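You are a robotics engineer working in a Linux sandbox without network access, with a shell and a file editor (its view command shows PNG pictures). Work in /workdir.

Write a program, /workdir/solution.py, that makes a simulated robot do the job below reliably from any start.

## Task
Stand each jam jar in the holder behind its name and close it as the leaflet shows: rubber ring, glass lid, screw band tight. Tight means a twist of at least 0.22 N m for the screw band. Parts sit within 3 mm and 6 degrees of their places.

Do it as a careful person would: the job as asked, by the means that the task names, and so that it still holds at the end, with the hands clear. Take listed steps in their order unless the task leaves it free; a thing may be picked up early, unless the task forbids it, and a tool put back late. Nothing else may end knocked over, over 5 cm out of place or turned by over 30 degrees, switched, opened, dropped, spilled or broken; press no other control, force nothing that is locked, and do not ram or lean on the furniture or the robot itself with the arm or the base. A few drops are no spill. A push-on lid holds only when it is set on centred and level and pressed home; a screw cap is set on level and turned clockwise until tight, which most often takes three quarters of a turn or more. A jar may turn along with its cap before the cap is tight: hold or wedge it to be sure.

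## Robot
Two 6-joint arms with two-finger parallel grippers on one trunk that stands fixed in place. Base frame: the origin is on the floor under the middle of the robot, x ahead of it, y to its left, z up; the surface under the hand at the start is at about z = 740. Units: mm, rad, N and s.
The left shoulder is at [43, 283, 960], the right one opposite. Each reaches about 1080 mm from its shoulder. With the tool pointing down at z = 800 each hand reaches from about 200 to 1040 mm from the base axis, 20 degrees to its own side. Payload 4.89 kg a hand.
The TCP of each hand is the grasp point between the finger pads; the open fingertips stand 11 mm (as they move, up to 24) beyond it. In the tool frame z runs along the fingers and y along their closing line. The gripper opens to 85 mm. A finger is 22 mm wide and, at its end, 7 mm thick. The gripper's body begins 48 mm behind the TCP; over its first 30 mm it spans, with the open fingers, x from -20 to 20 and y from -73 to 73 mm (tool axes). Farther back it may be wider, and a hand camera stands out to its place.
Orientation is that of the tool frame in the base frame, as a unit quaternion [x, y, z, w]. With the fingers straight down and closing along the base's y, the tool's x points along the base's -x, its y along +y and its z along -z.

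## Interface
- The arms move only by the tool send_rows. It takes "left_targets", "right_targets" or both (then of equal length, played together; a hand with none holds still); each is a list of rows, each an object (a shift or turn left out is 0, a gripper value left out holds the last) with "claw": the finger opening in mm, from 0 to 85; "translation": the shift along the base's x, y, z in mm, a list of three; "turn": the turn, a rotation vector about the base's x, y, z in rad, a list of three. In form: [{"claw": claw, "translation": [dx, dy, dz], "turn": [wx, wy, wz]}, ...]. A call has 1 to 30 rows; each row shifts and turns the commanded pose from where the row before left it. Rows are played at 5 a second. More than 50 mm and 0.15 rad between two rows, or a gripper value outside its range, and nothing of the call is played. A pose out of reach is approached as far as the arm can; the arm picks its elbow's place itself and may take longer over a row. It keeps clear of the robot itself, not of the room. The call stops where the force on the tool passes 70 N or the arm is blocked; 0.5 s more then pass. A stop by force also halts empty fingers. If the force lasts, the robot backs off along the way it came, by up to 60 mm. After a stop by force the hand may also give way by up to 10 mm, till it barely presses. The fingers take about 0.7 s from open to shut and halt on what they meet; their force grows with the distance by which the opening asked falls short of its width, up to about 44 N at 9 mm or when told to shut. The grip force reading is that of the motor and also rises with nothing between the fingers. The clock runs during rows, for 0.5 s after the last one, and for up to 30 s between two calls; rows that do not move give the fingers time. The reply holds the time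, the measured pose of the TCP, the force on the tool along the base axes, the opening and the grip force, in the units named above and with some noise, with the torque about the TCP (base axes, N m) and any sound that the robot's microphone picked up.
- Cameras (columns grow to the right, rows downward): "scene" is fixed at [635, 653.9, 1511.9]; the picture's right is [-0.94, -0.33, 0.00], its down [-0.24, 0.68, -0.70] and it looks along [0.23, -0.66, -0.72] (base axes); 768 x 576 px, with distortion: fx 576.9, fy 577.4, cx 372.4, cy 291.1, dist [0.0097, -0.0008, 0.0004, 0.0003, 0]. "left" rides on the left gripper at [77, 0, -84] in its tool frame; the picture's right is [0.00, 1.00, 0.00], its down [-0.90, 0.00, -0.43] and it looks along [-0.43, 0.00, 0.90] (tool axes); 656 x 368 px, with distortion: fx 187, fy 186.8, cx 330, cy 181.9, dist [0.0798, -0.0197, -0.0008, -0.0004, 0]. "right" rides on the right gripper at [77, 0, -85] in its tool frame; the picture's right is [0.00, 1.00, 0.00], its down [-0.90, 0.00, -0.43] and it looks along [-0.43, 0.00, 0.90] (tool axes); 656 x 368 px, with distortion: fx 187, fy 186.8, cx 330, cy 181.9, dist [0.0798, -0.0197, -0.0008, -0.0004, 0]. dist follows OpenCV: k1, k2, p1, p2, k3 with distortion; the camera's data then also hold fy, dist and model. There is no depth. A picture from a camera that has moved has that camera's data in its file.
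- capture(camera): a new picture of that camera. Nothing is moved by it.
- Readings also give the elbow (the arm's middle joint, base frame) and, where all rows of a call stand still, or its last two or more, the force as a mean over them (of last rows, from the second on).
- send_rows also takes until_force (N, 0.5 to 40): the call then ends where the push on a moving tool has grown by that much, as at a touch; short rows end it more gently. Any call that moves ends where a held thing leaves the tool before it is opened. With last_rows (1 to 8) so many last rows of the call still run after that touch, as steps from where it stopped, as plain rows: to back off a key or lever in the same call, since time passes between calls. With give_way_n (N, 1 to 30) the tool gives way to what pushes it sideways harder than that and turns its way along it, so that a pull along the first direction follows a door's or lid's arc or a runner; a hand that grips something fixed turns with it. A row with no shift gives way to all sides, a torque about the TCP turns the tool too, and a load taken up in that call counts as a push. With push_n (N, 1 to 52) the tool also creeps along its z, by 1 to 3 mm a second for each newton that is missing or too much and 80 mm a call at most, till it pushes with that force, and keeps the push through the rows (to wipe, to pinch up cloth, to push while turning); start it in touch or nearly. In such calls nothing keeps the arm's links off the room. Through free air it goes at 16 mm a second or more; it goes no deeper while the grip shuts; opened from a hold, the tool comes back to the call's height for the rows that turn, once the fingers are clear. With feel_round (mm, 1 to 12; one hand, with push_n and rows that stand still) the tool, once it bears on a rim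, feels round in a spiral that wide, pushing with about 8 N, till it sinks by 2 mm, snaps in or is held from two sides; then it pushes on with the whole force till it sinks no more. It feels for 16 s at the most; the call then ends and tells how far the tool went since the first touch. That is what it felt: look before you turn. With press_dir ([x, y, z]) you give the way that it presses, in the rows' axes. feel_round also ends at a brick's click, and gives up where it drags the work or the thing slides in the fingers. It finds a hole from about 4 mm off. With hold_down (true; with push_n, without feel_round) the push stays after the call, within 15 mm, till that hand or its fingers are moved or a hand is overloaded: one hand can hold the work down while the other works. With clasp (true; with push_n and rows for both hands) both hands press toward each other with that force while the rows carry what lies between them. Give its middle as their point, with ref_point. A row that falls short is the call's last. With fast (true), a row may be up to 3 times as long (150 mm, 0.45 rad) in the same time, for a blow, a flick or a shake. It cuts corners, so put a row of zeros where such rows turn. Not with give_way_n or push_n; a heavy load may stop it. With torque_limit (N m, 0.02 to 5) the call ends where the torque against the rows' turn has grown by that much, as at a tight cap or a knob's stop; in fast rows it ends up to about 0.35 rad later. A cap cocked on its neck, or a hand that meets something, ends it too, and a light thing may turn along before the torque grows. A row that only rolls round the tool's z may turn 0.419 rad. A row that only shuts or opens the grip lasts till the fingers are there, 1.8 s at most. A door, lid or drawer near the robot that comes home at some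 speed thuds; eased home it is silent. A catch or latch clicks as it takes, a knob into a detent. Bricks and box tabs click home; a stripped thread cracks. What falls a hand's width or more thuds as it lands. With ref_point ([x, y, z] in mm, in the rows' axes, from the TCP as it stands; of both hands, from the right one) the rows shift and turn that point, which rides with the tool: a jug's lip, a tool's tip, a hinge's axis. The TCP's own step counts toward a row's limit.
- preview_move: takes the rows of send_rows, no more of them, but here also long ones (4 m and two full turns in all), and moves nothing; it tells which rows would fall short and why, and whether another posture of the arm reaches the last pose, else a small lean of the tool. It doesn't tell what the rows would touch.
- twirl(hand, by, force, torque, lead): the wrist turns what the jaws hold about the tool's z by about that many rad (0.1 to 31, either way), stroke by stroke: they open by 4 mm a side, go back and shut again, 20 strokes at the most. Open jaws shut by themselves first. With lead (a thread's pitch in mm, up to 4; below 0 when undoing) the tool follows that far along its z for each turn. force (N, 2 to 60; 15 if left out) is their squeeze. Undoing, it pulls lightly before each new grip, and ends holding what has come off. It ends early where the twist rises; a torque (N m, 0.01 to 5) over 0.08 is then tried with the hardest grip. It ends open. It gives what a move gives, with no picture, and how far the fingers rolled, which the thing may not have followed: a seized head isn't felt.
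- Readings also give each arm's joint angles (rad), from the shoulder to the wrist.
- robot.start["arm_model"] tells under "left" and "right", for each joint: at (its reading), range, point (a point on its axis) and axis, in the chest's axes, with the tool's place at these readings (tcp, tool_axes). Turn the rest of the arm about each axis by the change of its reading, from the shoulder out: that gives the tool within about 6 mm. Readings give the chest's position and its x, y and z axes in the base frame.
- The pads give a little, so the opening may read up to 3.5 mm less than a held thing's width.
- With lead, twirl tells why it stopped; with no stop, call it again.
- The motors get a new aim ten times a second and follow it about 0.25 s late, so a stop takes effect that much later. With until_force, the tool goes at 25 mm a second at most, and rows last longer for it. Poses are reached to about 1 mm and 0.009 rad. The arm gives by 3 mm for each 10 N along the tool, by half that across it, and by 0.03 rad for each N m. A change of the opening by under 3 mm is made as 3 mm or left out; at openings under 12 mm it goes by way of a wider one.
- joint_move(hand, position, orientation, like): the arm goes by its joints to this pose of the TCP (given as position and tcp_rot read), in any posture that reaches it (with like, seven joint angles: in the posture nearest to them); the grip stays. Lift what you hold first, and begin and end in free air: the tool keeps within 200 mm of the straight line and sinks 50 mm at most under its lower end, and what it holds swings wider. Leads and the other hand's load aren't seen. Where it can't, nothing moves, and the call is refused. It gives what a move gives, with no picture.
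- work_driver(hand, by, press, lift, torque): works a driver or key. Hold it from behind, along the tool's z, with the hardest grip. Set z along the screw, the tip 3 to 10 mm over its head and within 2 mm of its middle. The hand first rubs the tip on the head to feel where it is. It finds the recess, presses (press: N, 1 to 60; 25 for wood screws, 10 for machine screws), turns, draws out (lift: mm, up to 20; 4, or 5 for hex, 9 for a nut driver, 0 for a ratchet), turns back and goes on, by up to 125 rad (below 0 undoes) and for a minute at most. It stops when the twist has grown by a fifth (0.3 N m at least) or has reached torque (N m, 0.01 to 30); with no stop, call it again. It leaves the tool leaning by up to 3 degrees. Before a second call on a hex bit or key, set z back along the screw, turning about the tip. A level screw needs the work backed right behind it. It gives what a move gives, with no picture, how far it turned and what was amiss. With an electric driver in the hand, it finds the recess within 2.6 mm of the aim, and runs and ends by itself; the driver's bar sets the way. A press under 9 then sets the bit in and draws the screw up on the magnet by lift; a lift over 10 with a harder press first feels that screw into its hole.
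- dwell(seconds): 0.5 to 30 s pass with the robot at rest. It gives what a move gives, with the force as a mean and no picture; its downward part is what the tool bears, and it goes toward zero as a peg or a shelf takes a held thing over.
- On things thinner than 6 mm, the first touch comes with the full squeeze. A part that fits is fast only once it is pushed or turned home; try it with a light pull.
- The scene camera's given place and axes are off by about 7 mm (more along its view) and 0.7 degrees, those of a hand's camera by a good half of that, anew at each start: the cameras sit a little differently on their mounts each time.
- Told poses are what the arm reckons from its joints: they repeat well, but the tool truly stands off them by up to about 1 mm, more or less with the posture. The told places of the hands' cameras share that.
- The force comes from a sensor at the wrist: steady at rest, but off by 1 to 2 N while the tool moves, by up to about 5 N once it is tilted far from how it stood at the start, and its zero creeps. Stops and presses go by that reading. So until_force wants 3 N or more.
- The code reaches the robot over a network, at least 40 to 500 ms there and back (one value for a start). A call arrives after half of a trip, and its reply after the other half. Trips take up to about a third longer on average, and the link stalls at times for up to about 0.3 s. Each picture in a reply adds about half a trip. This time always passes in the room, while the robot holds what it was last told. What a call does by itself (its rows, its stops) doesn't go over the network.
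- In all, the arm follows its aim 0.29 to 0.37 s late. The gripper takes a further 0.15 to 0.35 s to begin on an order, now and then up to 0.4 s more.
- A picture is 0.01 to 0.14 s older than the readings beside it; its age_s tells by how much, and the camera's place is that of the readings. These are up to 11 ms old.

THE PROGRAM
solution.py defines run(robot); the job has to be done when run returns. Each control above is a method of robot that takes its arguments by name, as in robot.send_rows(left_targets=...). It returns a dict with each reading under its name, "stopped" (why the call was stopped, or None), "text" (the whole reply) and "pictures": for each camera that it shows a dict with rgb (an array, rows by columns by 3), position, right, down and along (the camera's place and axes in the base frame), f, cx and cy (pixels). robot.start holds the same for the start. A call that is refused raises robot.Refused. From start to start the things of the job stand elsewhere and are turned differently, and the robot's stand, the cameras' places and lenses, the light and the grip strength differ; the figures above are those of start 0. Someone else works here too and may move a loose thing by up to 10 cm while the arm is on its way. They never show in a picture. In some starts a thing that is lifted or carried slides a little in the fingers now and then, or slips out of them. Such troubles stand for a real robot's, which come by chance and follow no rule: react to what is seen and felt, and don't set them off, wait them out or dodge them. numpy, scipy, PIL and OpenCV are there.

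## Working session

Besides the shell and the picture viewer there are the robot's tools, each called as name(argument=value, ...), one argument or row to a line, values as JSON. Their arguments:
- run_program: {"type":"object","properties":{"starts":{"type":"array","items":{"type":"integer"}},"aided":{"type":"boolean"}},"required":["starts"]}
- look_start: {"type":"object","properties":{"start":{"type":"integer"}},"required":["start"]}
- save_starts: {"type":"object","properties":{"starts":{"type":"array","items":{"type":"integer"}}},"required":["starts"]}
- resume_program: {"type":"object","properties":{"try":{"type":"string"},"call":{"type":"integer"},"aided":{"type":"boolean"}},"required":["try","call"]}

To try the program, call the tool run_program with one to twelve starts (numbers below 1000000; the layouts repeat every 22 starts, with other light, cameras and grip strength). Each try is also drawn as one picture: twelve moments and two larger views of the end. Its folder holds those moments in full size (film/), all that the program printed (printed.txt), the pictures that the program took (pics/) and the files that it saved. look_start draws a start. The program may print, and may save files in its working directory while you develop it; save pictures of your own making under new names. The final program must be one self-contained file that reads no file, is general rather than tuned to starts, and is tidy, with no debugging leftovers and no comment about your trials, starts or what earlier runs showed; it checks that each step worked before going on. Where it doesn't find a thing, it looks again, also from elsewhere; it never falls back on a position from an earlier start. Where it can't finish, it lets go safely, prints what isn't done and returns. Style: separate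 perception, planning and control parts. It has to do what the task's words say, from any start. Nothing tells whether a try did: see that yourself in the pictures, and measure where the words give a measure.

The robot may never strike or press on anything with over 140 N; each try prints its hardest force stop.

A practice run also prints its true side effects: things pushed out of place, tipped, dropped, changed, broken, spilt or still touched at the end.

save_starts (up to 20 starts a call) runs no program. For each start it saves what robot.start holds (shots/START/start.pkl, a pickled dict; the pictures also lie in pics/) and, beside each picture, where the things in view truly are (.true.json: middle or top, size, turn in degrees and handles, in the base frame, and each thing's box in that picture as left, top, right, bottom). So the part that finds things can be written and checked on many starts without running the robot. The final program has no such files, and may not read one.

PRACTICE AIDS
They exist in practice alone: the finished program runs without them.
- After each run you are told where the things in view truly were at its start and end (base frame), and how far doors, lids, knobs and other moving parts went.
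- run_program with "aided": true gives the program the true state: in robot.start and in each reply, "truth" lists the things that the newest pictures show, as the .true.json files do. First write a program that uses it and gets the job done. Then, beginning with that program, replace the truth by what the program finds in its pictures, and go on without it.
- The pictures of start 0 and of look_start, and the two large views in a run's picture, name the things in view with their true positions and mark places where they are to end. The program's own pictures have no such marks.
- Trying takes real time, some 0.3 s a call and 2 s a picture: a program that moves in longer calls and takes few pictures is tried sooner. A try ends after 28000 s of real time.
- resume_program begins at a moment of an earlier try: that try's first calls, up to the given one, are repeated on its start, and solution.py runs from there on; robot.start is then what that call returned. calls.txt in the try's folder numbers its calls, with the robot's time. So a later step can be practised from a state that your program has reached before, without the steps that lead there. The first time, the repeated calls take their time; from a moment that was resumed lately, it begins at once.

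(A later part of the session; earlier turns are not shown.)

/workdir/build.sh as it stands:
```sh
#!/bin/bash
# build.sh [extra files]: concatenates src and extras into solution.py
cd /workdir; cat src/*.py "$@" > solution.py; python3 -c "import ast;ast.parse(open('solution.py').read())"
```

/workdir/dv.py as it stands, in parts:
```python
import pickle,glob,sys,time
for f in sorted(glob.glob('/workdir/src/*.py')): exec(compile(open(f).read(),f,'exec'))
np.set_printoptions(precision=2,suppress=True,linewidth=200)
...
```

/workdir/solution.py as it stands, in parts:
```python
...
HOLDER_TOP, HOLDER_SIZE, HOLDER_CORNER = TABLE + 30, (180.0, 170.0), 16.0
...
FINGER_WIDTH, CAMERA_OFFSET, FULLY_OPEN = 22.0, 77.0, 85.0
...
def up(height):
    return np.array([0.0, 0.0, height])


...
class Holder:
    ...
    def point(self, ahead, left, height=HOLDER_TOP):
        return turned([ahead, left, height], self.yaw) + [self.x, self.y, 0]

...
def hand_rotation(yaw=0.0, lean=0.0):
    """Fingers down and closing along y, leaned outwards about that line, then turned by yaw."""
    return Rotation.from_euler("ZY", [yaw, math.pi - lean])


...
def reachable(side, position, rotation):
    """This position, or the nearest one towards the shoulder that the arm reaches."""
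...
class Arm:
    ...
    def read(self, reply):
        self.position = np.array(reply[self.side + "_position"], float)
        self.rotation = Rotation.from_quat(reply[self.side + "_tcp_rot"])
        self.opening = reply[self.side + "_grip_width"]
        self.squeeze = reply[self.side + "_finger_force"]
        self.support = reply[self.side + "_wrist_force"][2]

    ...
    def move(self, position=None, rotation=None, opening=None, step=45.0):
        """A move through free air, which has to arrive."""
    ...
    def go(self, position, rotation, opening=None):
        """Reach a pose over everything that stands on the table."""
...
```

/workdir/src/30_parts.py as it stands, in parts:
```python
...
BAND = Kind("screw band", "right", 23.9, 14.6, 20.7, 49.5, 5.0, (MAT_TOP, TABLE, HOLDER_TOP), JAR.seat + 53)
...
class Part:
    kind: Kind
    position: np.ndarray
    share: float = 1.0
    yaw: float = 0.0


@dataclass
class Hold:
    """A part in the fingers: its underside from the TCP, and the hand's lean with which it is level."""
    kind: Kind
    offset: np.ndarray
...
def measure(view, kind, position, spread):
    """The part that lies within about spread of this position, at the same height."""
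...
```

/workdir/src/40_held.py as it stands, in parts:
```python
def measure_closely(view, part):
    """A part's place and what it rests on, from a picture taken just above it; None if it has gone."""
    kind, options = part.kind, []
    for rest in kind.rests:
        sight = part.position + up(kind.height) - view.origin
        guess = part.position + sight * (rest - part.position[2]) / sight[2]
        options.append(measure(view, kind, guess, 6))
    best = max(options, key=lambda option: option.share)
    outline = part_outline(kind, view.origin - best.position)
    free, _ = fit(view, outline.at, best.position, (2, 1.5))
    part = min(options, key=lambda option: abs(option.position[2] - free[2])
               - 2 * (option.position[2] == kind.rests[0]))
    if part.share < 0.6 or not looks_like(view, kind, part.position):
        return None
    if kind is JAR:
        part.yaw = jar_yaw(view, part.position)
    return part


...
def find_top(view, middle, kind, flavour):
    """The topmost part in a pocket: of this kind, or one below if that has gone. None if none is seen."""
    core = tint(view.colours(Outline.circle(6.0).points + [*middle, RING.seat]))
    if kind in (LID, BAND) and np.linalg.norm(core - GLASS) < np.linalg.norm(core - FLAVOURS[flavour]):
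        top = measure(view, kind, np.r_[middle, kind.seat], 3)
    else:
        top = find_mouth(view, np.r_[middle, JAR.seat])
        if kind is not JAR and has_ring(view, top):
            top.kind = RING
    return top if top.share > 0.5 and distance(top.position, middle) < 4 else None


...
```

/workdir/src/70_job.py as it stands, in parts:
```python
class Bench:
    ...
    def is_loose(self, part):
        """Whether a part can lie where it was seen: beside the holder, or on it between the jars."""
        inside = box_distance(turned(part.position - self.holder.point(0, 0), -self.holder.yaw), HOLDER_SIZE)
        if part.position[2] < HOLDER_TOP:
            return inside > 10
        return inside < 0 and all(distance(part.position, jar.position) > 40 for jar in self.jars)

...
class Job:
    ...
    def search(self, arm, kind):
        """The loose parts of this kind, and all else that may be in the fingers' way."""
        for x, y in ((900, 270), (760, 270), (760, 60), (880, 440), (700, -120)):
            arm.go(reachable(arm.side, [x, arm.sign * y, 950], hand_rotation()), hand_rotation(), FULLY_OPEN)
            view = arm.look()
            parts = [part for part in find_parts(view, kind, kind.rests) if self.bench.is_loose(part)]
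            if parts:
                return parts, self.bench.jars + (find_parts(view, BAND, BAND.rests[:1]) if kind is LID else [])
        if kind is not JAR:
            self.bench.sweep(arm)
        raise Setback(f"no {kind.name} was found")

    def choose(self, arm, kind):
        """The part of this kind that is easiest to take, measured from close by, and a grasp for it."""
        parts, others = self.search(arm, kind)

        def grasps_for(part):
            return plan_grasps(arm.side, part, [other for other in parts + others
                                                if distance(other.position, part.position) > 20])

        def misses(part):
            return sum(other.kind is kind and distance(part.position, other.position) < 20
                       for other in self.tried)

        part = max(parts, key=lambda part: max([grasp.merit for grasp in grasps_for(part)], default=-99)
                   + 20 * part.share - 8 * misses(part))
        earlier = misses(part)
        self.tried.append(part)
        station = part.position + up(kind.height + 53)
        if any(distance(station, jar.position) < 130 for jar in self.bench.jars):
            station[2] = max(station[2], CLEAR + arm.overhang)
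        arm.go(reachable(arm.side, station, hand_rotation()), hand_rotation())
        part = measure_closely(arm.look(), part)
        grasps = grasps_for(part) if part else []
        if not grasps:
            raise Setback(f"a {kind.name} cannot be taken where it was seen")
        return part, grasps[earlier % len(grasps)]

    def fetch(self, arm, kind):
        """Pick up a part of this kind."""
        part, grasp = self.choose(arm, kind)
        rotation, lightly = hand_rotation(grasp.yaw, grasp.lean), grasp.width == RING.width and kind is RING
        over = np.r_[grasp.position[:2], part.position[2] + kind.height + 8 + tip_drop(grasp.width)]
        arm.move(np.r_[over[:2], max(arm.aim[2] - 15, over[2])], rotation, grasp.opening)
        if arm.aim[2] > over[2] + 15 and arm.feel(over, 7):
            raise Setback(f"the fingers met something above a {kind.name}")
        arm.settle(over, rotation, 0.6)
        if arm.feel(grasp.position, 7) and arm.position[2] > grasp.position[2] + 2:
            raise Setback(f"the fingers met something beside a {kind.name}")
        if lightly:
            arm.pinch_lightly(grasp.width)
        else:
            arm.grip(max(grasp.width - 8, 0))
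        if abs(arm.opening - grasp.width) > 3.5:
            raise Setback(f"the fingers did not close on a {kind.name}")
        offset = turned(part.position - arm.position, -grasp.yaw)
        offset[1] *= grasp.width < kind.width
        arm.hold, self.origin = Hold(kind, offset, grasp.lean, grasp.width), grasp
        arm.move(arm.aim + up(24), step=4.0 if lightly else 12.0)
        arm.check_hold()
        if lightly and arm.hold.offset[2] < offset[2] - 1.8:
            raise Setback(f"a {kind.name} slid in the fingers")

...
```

View /workdir/runs/026_start1/film.png

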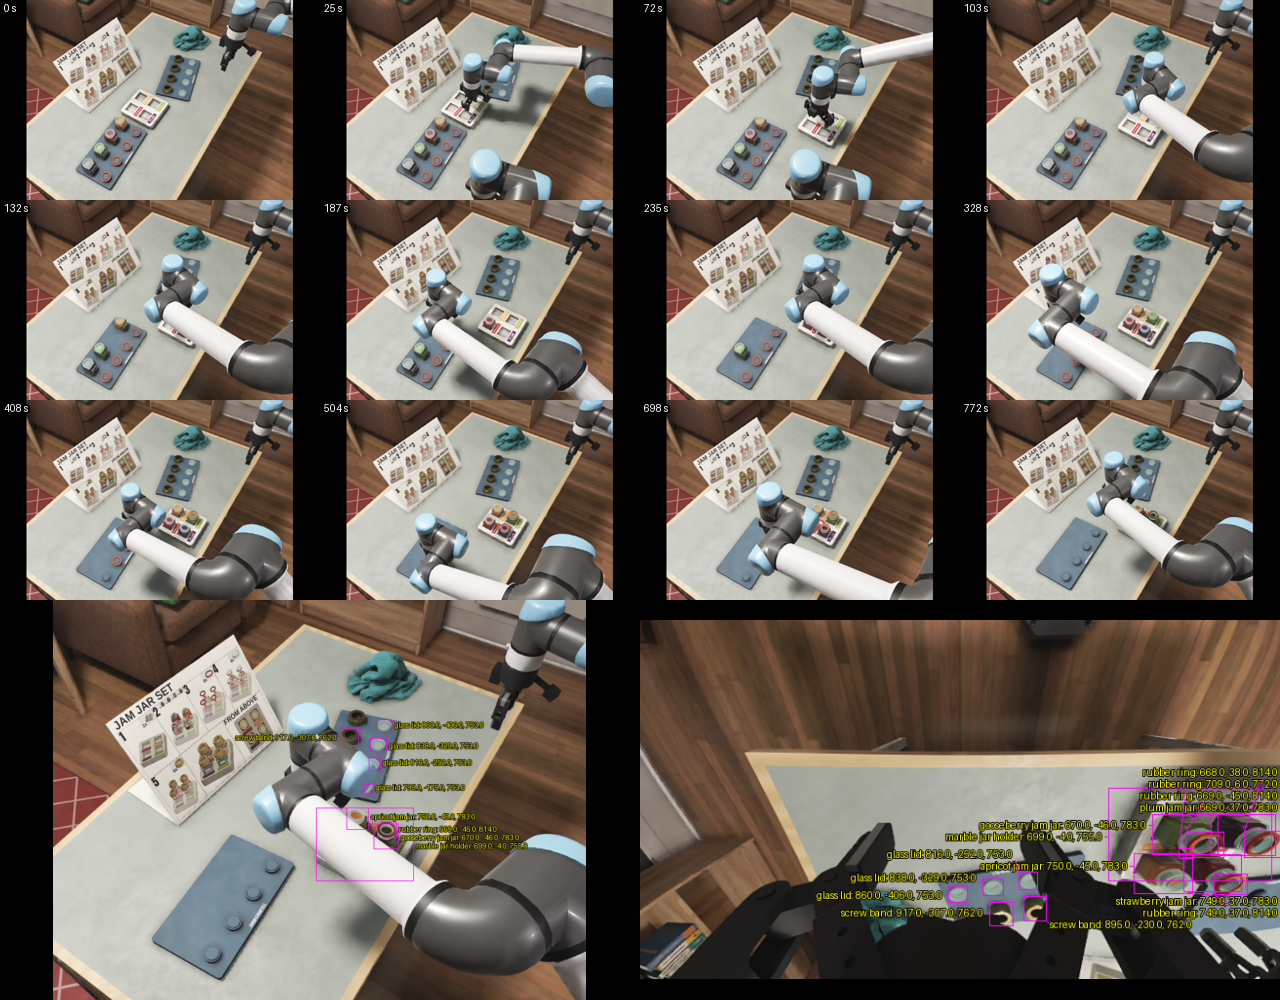

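```bash
cd /workdir && python3 - <<'E'
import re
def sub(f,a,b):
    s=open(f).read(); assert s.count(a)==1,(f,a,s.count(a)); open(f,'w').write(s.replace(a,b))
sub('src/30_parts.py','''def measure_closely(view, part):
    """A part's place and what it rests on, from a picture taken just above it; None if it has gone."""
    kind, options = part.kind, []
    for rest in kind.rests:
''','''def measure_closely(view, part):
    """A part's place and what it rests on, from a picture taken just above it; None if it has gone."""
    kind, options = part.kind, []
    for rest in (rest for rest in kind.rests if (rest >= HOLDER_TOP) == part.on_holder):
''')
sub('src/30_parts.py','''    share: float = 1.0
    yaw: float = 0.0

''','''    share: float = 1.0
    yaw: float = 0.0

    @property
    def on_holder(self):
        return self.position[2] >= HOLDER_TOP

''')
sub('src/40_held.py','''        top = measure(view, kind, np.r_[middle, kind.seat], 3)
''','''        top = max((measure(view, kind, np.r_[middle, kind.seat + rise], 3)
                   for rise in ((0, 1.5, 3, 4.5) if kind is BAND else (0,))), key=lambda part: part.share)
''')
sub('src/70_job.py','''        if part.position[2] < HOLDER_TOP:
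            return inside > 10
''','''        if not part.on_holder:
            return inside > 10
''')
sub('src/70_job.py','''        station = part.position + up(kind.height + 53)
''','''        station = part.position + [CAMERA_OFFSET * part.on_holder, 0, kind.height + 53]
''')
sub('src/70_job.py','''        arm.move(np.r_[over[:2], max(arm.aim[2] - 15, over[2])], rotation, grasp.opening)
''','''        arm.move(np.r_[over[:2], max(arm.aim[2] - 15 * (not part.on_holder), over[2])], rotation, grasp.opening)
''')
sub('src/70_job.py','''for x, y in ((900, 270), (760, 270), (760, 60), (880, 440), (700, -120)):
            arm.go(reachable(arm.side, [x, arm.sign * y, 950], hand_rotation()), hand_rotation(), FULLY_OPEN)
''','''stations = [(x, arm.sign * y) for x, y in ((900, 270), (760, 270), (880, 440), (760, 60), (700, -120))]
        stations.insert(2, self.bench.holder.point(10, 0)[:2] + [CAMERA_OFFSET, 0])
        for x, y in stations:
            arm.go(reachable(arm.side, [x, y, 950], hand_rotation()), hand_rotation(), FULLY_OPEN)
''')
E
./build.sh devhook.py; grep -n "stations" solution.py | head
```

```text
1018:        stations = [(800, 40), (700, 0), (700, 150), (800, 170), (660, -120)]
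1019:        stations = [(x, y * arm.sign) for x, y in stations]
1021:            stations.insert(0, (self.holder.x + 45, self.holder.y))
1023:        for x, y in stations:Traceback (most recent call last):
  File "<stdin>", line 4, in <module>
  File "<stdin>", line 3, in sub
AssertionError: ('src/30_parts.py', 'def measure_closely(view, part):\n    """A part\'s place and what it rests on, from a picture taken just above it; None if it has gone."""\n    kind, options = part.kind, []\n    for rest in kind.rests:\n', 0)
```

```bash
cd /workdir && grep -n "^def \|^class " src/30_parts.py src/40_held.py | cut -c1-90
```

```text
src/30_parts.py:2:class Kind:
src/30_parts.py:25:class Part:
src/30_parts.py:33:class Hold:
src/30_parts.py:41:def facing(eye, radius, height):
src/30_parts.py:48:def floor_arc(eye, radius, low, high):
src/30_parts.py:55:def mouth_outline(eye):
src/30_parts.py:63:def top_face(kind):
src/30_parts.py:68:def part_outline(kind, eye, held=False):
src/30_parts.py:81:def ring_colour(view, position, radius, height):
src/30_parts.py:85:def looks_like(view, kind, position):
src/30_parts.py:99:def measure(view, kind, position, spread):
src/30_parts.py:109:def find_parts(view, kind, rests):
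src/30_parts.py:126:def jar_body(eye):
src/30_parts.py:139:def jar_yaw(view, position):
src/40_held.py:1:def measure_closely(view, part):
src/40_held.py:20:def measure_hold(view, hold):
src/40_held.py:45:def tint(colours):
src/40_held.py:50:def read_names(view, holder):
src/40_held.py:59:def read_jar(view, hold):
src/40_held.py:70:def find_mouth(view, position):
src/40_held.py:79:def has_ring(view, jar):
src/40_held.py:85:def find_top(view, middle, kind, flavour):
src/40_held.py:97:def pocket_is_empty(view, holder, index):
```

```bash
cd /workdir && cat > ed.py <<'E'
import glob
def sub(a,b):
    hits=[f for f in sorted(glob.glob('/workdir/src/*.py')) if a in open(f).read()]
    assert len(hits)==1,(a[:80],hits)
    s=open(hits[0]).read(); assert s.count(a)==1,(a[:80],s.count(a)); open(hits[0],'w').write(s.replace(a,b))
E
python3 - <<'E'
from ed import sub
sub('''    kind, options = part.kind, []
    for rest in kind.rests:
''','''    kind, options = part.kind, []
    for rest in (rest for rest in kind.rests if (rest >= HOLDER_TOP) == part.on_holder):
''')
sub('''    share: float = 1.0
    yaw: float = 0.0

''','''    share: float = 1.0
    yaw: float = 0.0

    @property
    def on_holder(self):
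        return self.position[2] >= HOLDER_TOP

''')
sub('''        top = measure(view, kind, np.r_[middle, kind.seat], 3)
''','''        top = max((measure(view, kind, np.r_[middle, kind.seat + rise], 3)
                   for rise in ((0, 1.5, 3, 4.5) if kind is BAND else (0,))), key=lambda part: part.share)
''')
sub('''        if part.position[2] < HOLDER_TOP:
            return inside > 10
''','''        if not part.on_holder:
            return inside > 10
''')
sub('''        station = part.position + up(kind.height + 53)
''','''        station = part.position + [CAMERA_OFFSET * part.on_holder, 0, kind.height + 53]
''')
sub('''        arm.move(np.r_[over[:2], max(arm.aim[2] - 15, over[2])], rotation, grasp.opening)
''','''        arm.move(np.r_[over[:2], max(arm.aim[2] - 15 * (not part.on_holder), over[2])], rotation, grasp.opening)
''')
sub('''for x, y in ((900, 270), (760, 270), (760, 60), (880, 440), (700, -120)):
            arm.go(reachable(arm.side, [x, arm.sign * y, 950], hand_rotation()), hand_rotation(), FULLY_OPEN)
''','''stations = [(x, arm.sign * y) for x, y in ((900, 270), (760, 270), (880, 440), (760, 60), (700, -120))]
        stations.insert(2, self.bench.holder.point(10, 0)[:2] + [CAMERA_OFFSET, 0])
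        for x, y in stations:
            arm.go(reachable(arm.side, [x, y, 950], hand_rotation()), hand_rotation(), FULLY_OPEN)
''')
E
./build.sh devhook.py; grep -n "stations" solution.py | head; python3 -m pyflakes solution.py 2>&1 | head
```

```text
1023:        stations = [(800, 40), (700, 0), (700, 150), (800, 170), (660, -120)]
1024:        stations = [(x, y * arm.sign) for x, y in stations]
1026:            stations.insert(0, (self.holder.x + 45, self.holder.y))
1028:        for x, y in stations:
1147:        stations = [(x, arm.sign * y) for x, y in ((900, 270), (760, 270), (880, 440), (760, 60), (700, -120))]
1148:        stations.insert(2, self.bench.holder.point(10, 0)[:2] + [CAMERA_OFFSET, 0])
1149:        for x, y in stations:
python3.13: No module named pyflakes
```

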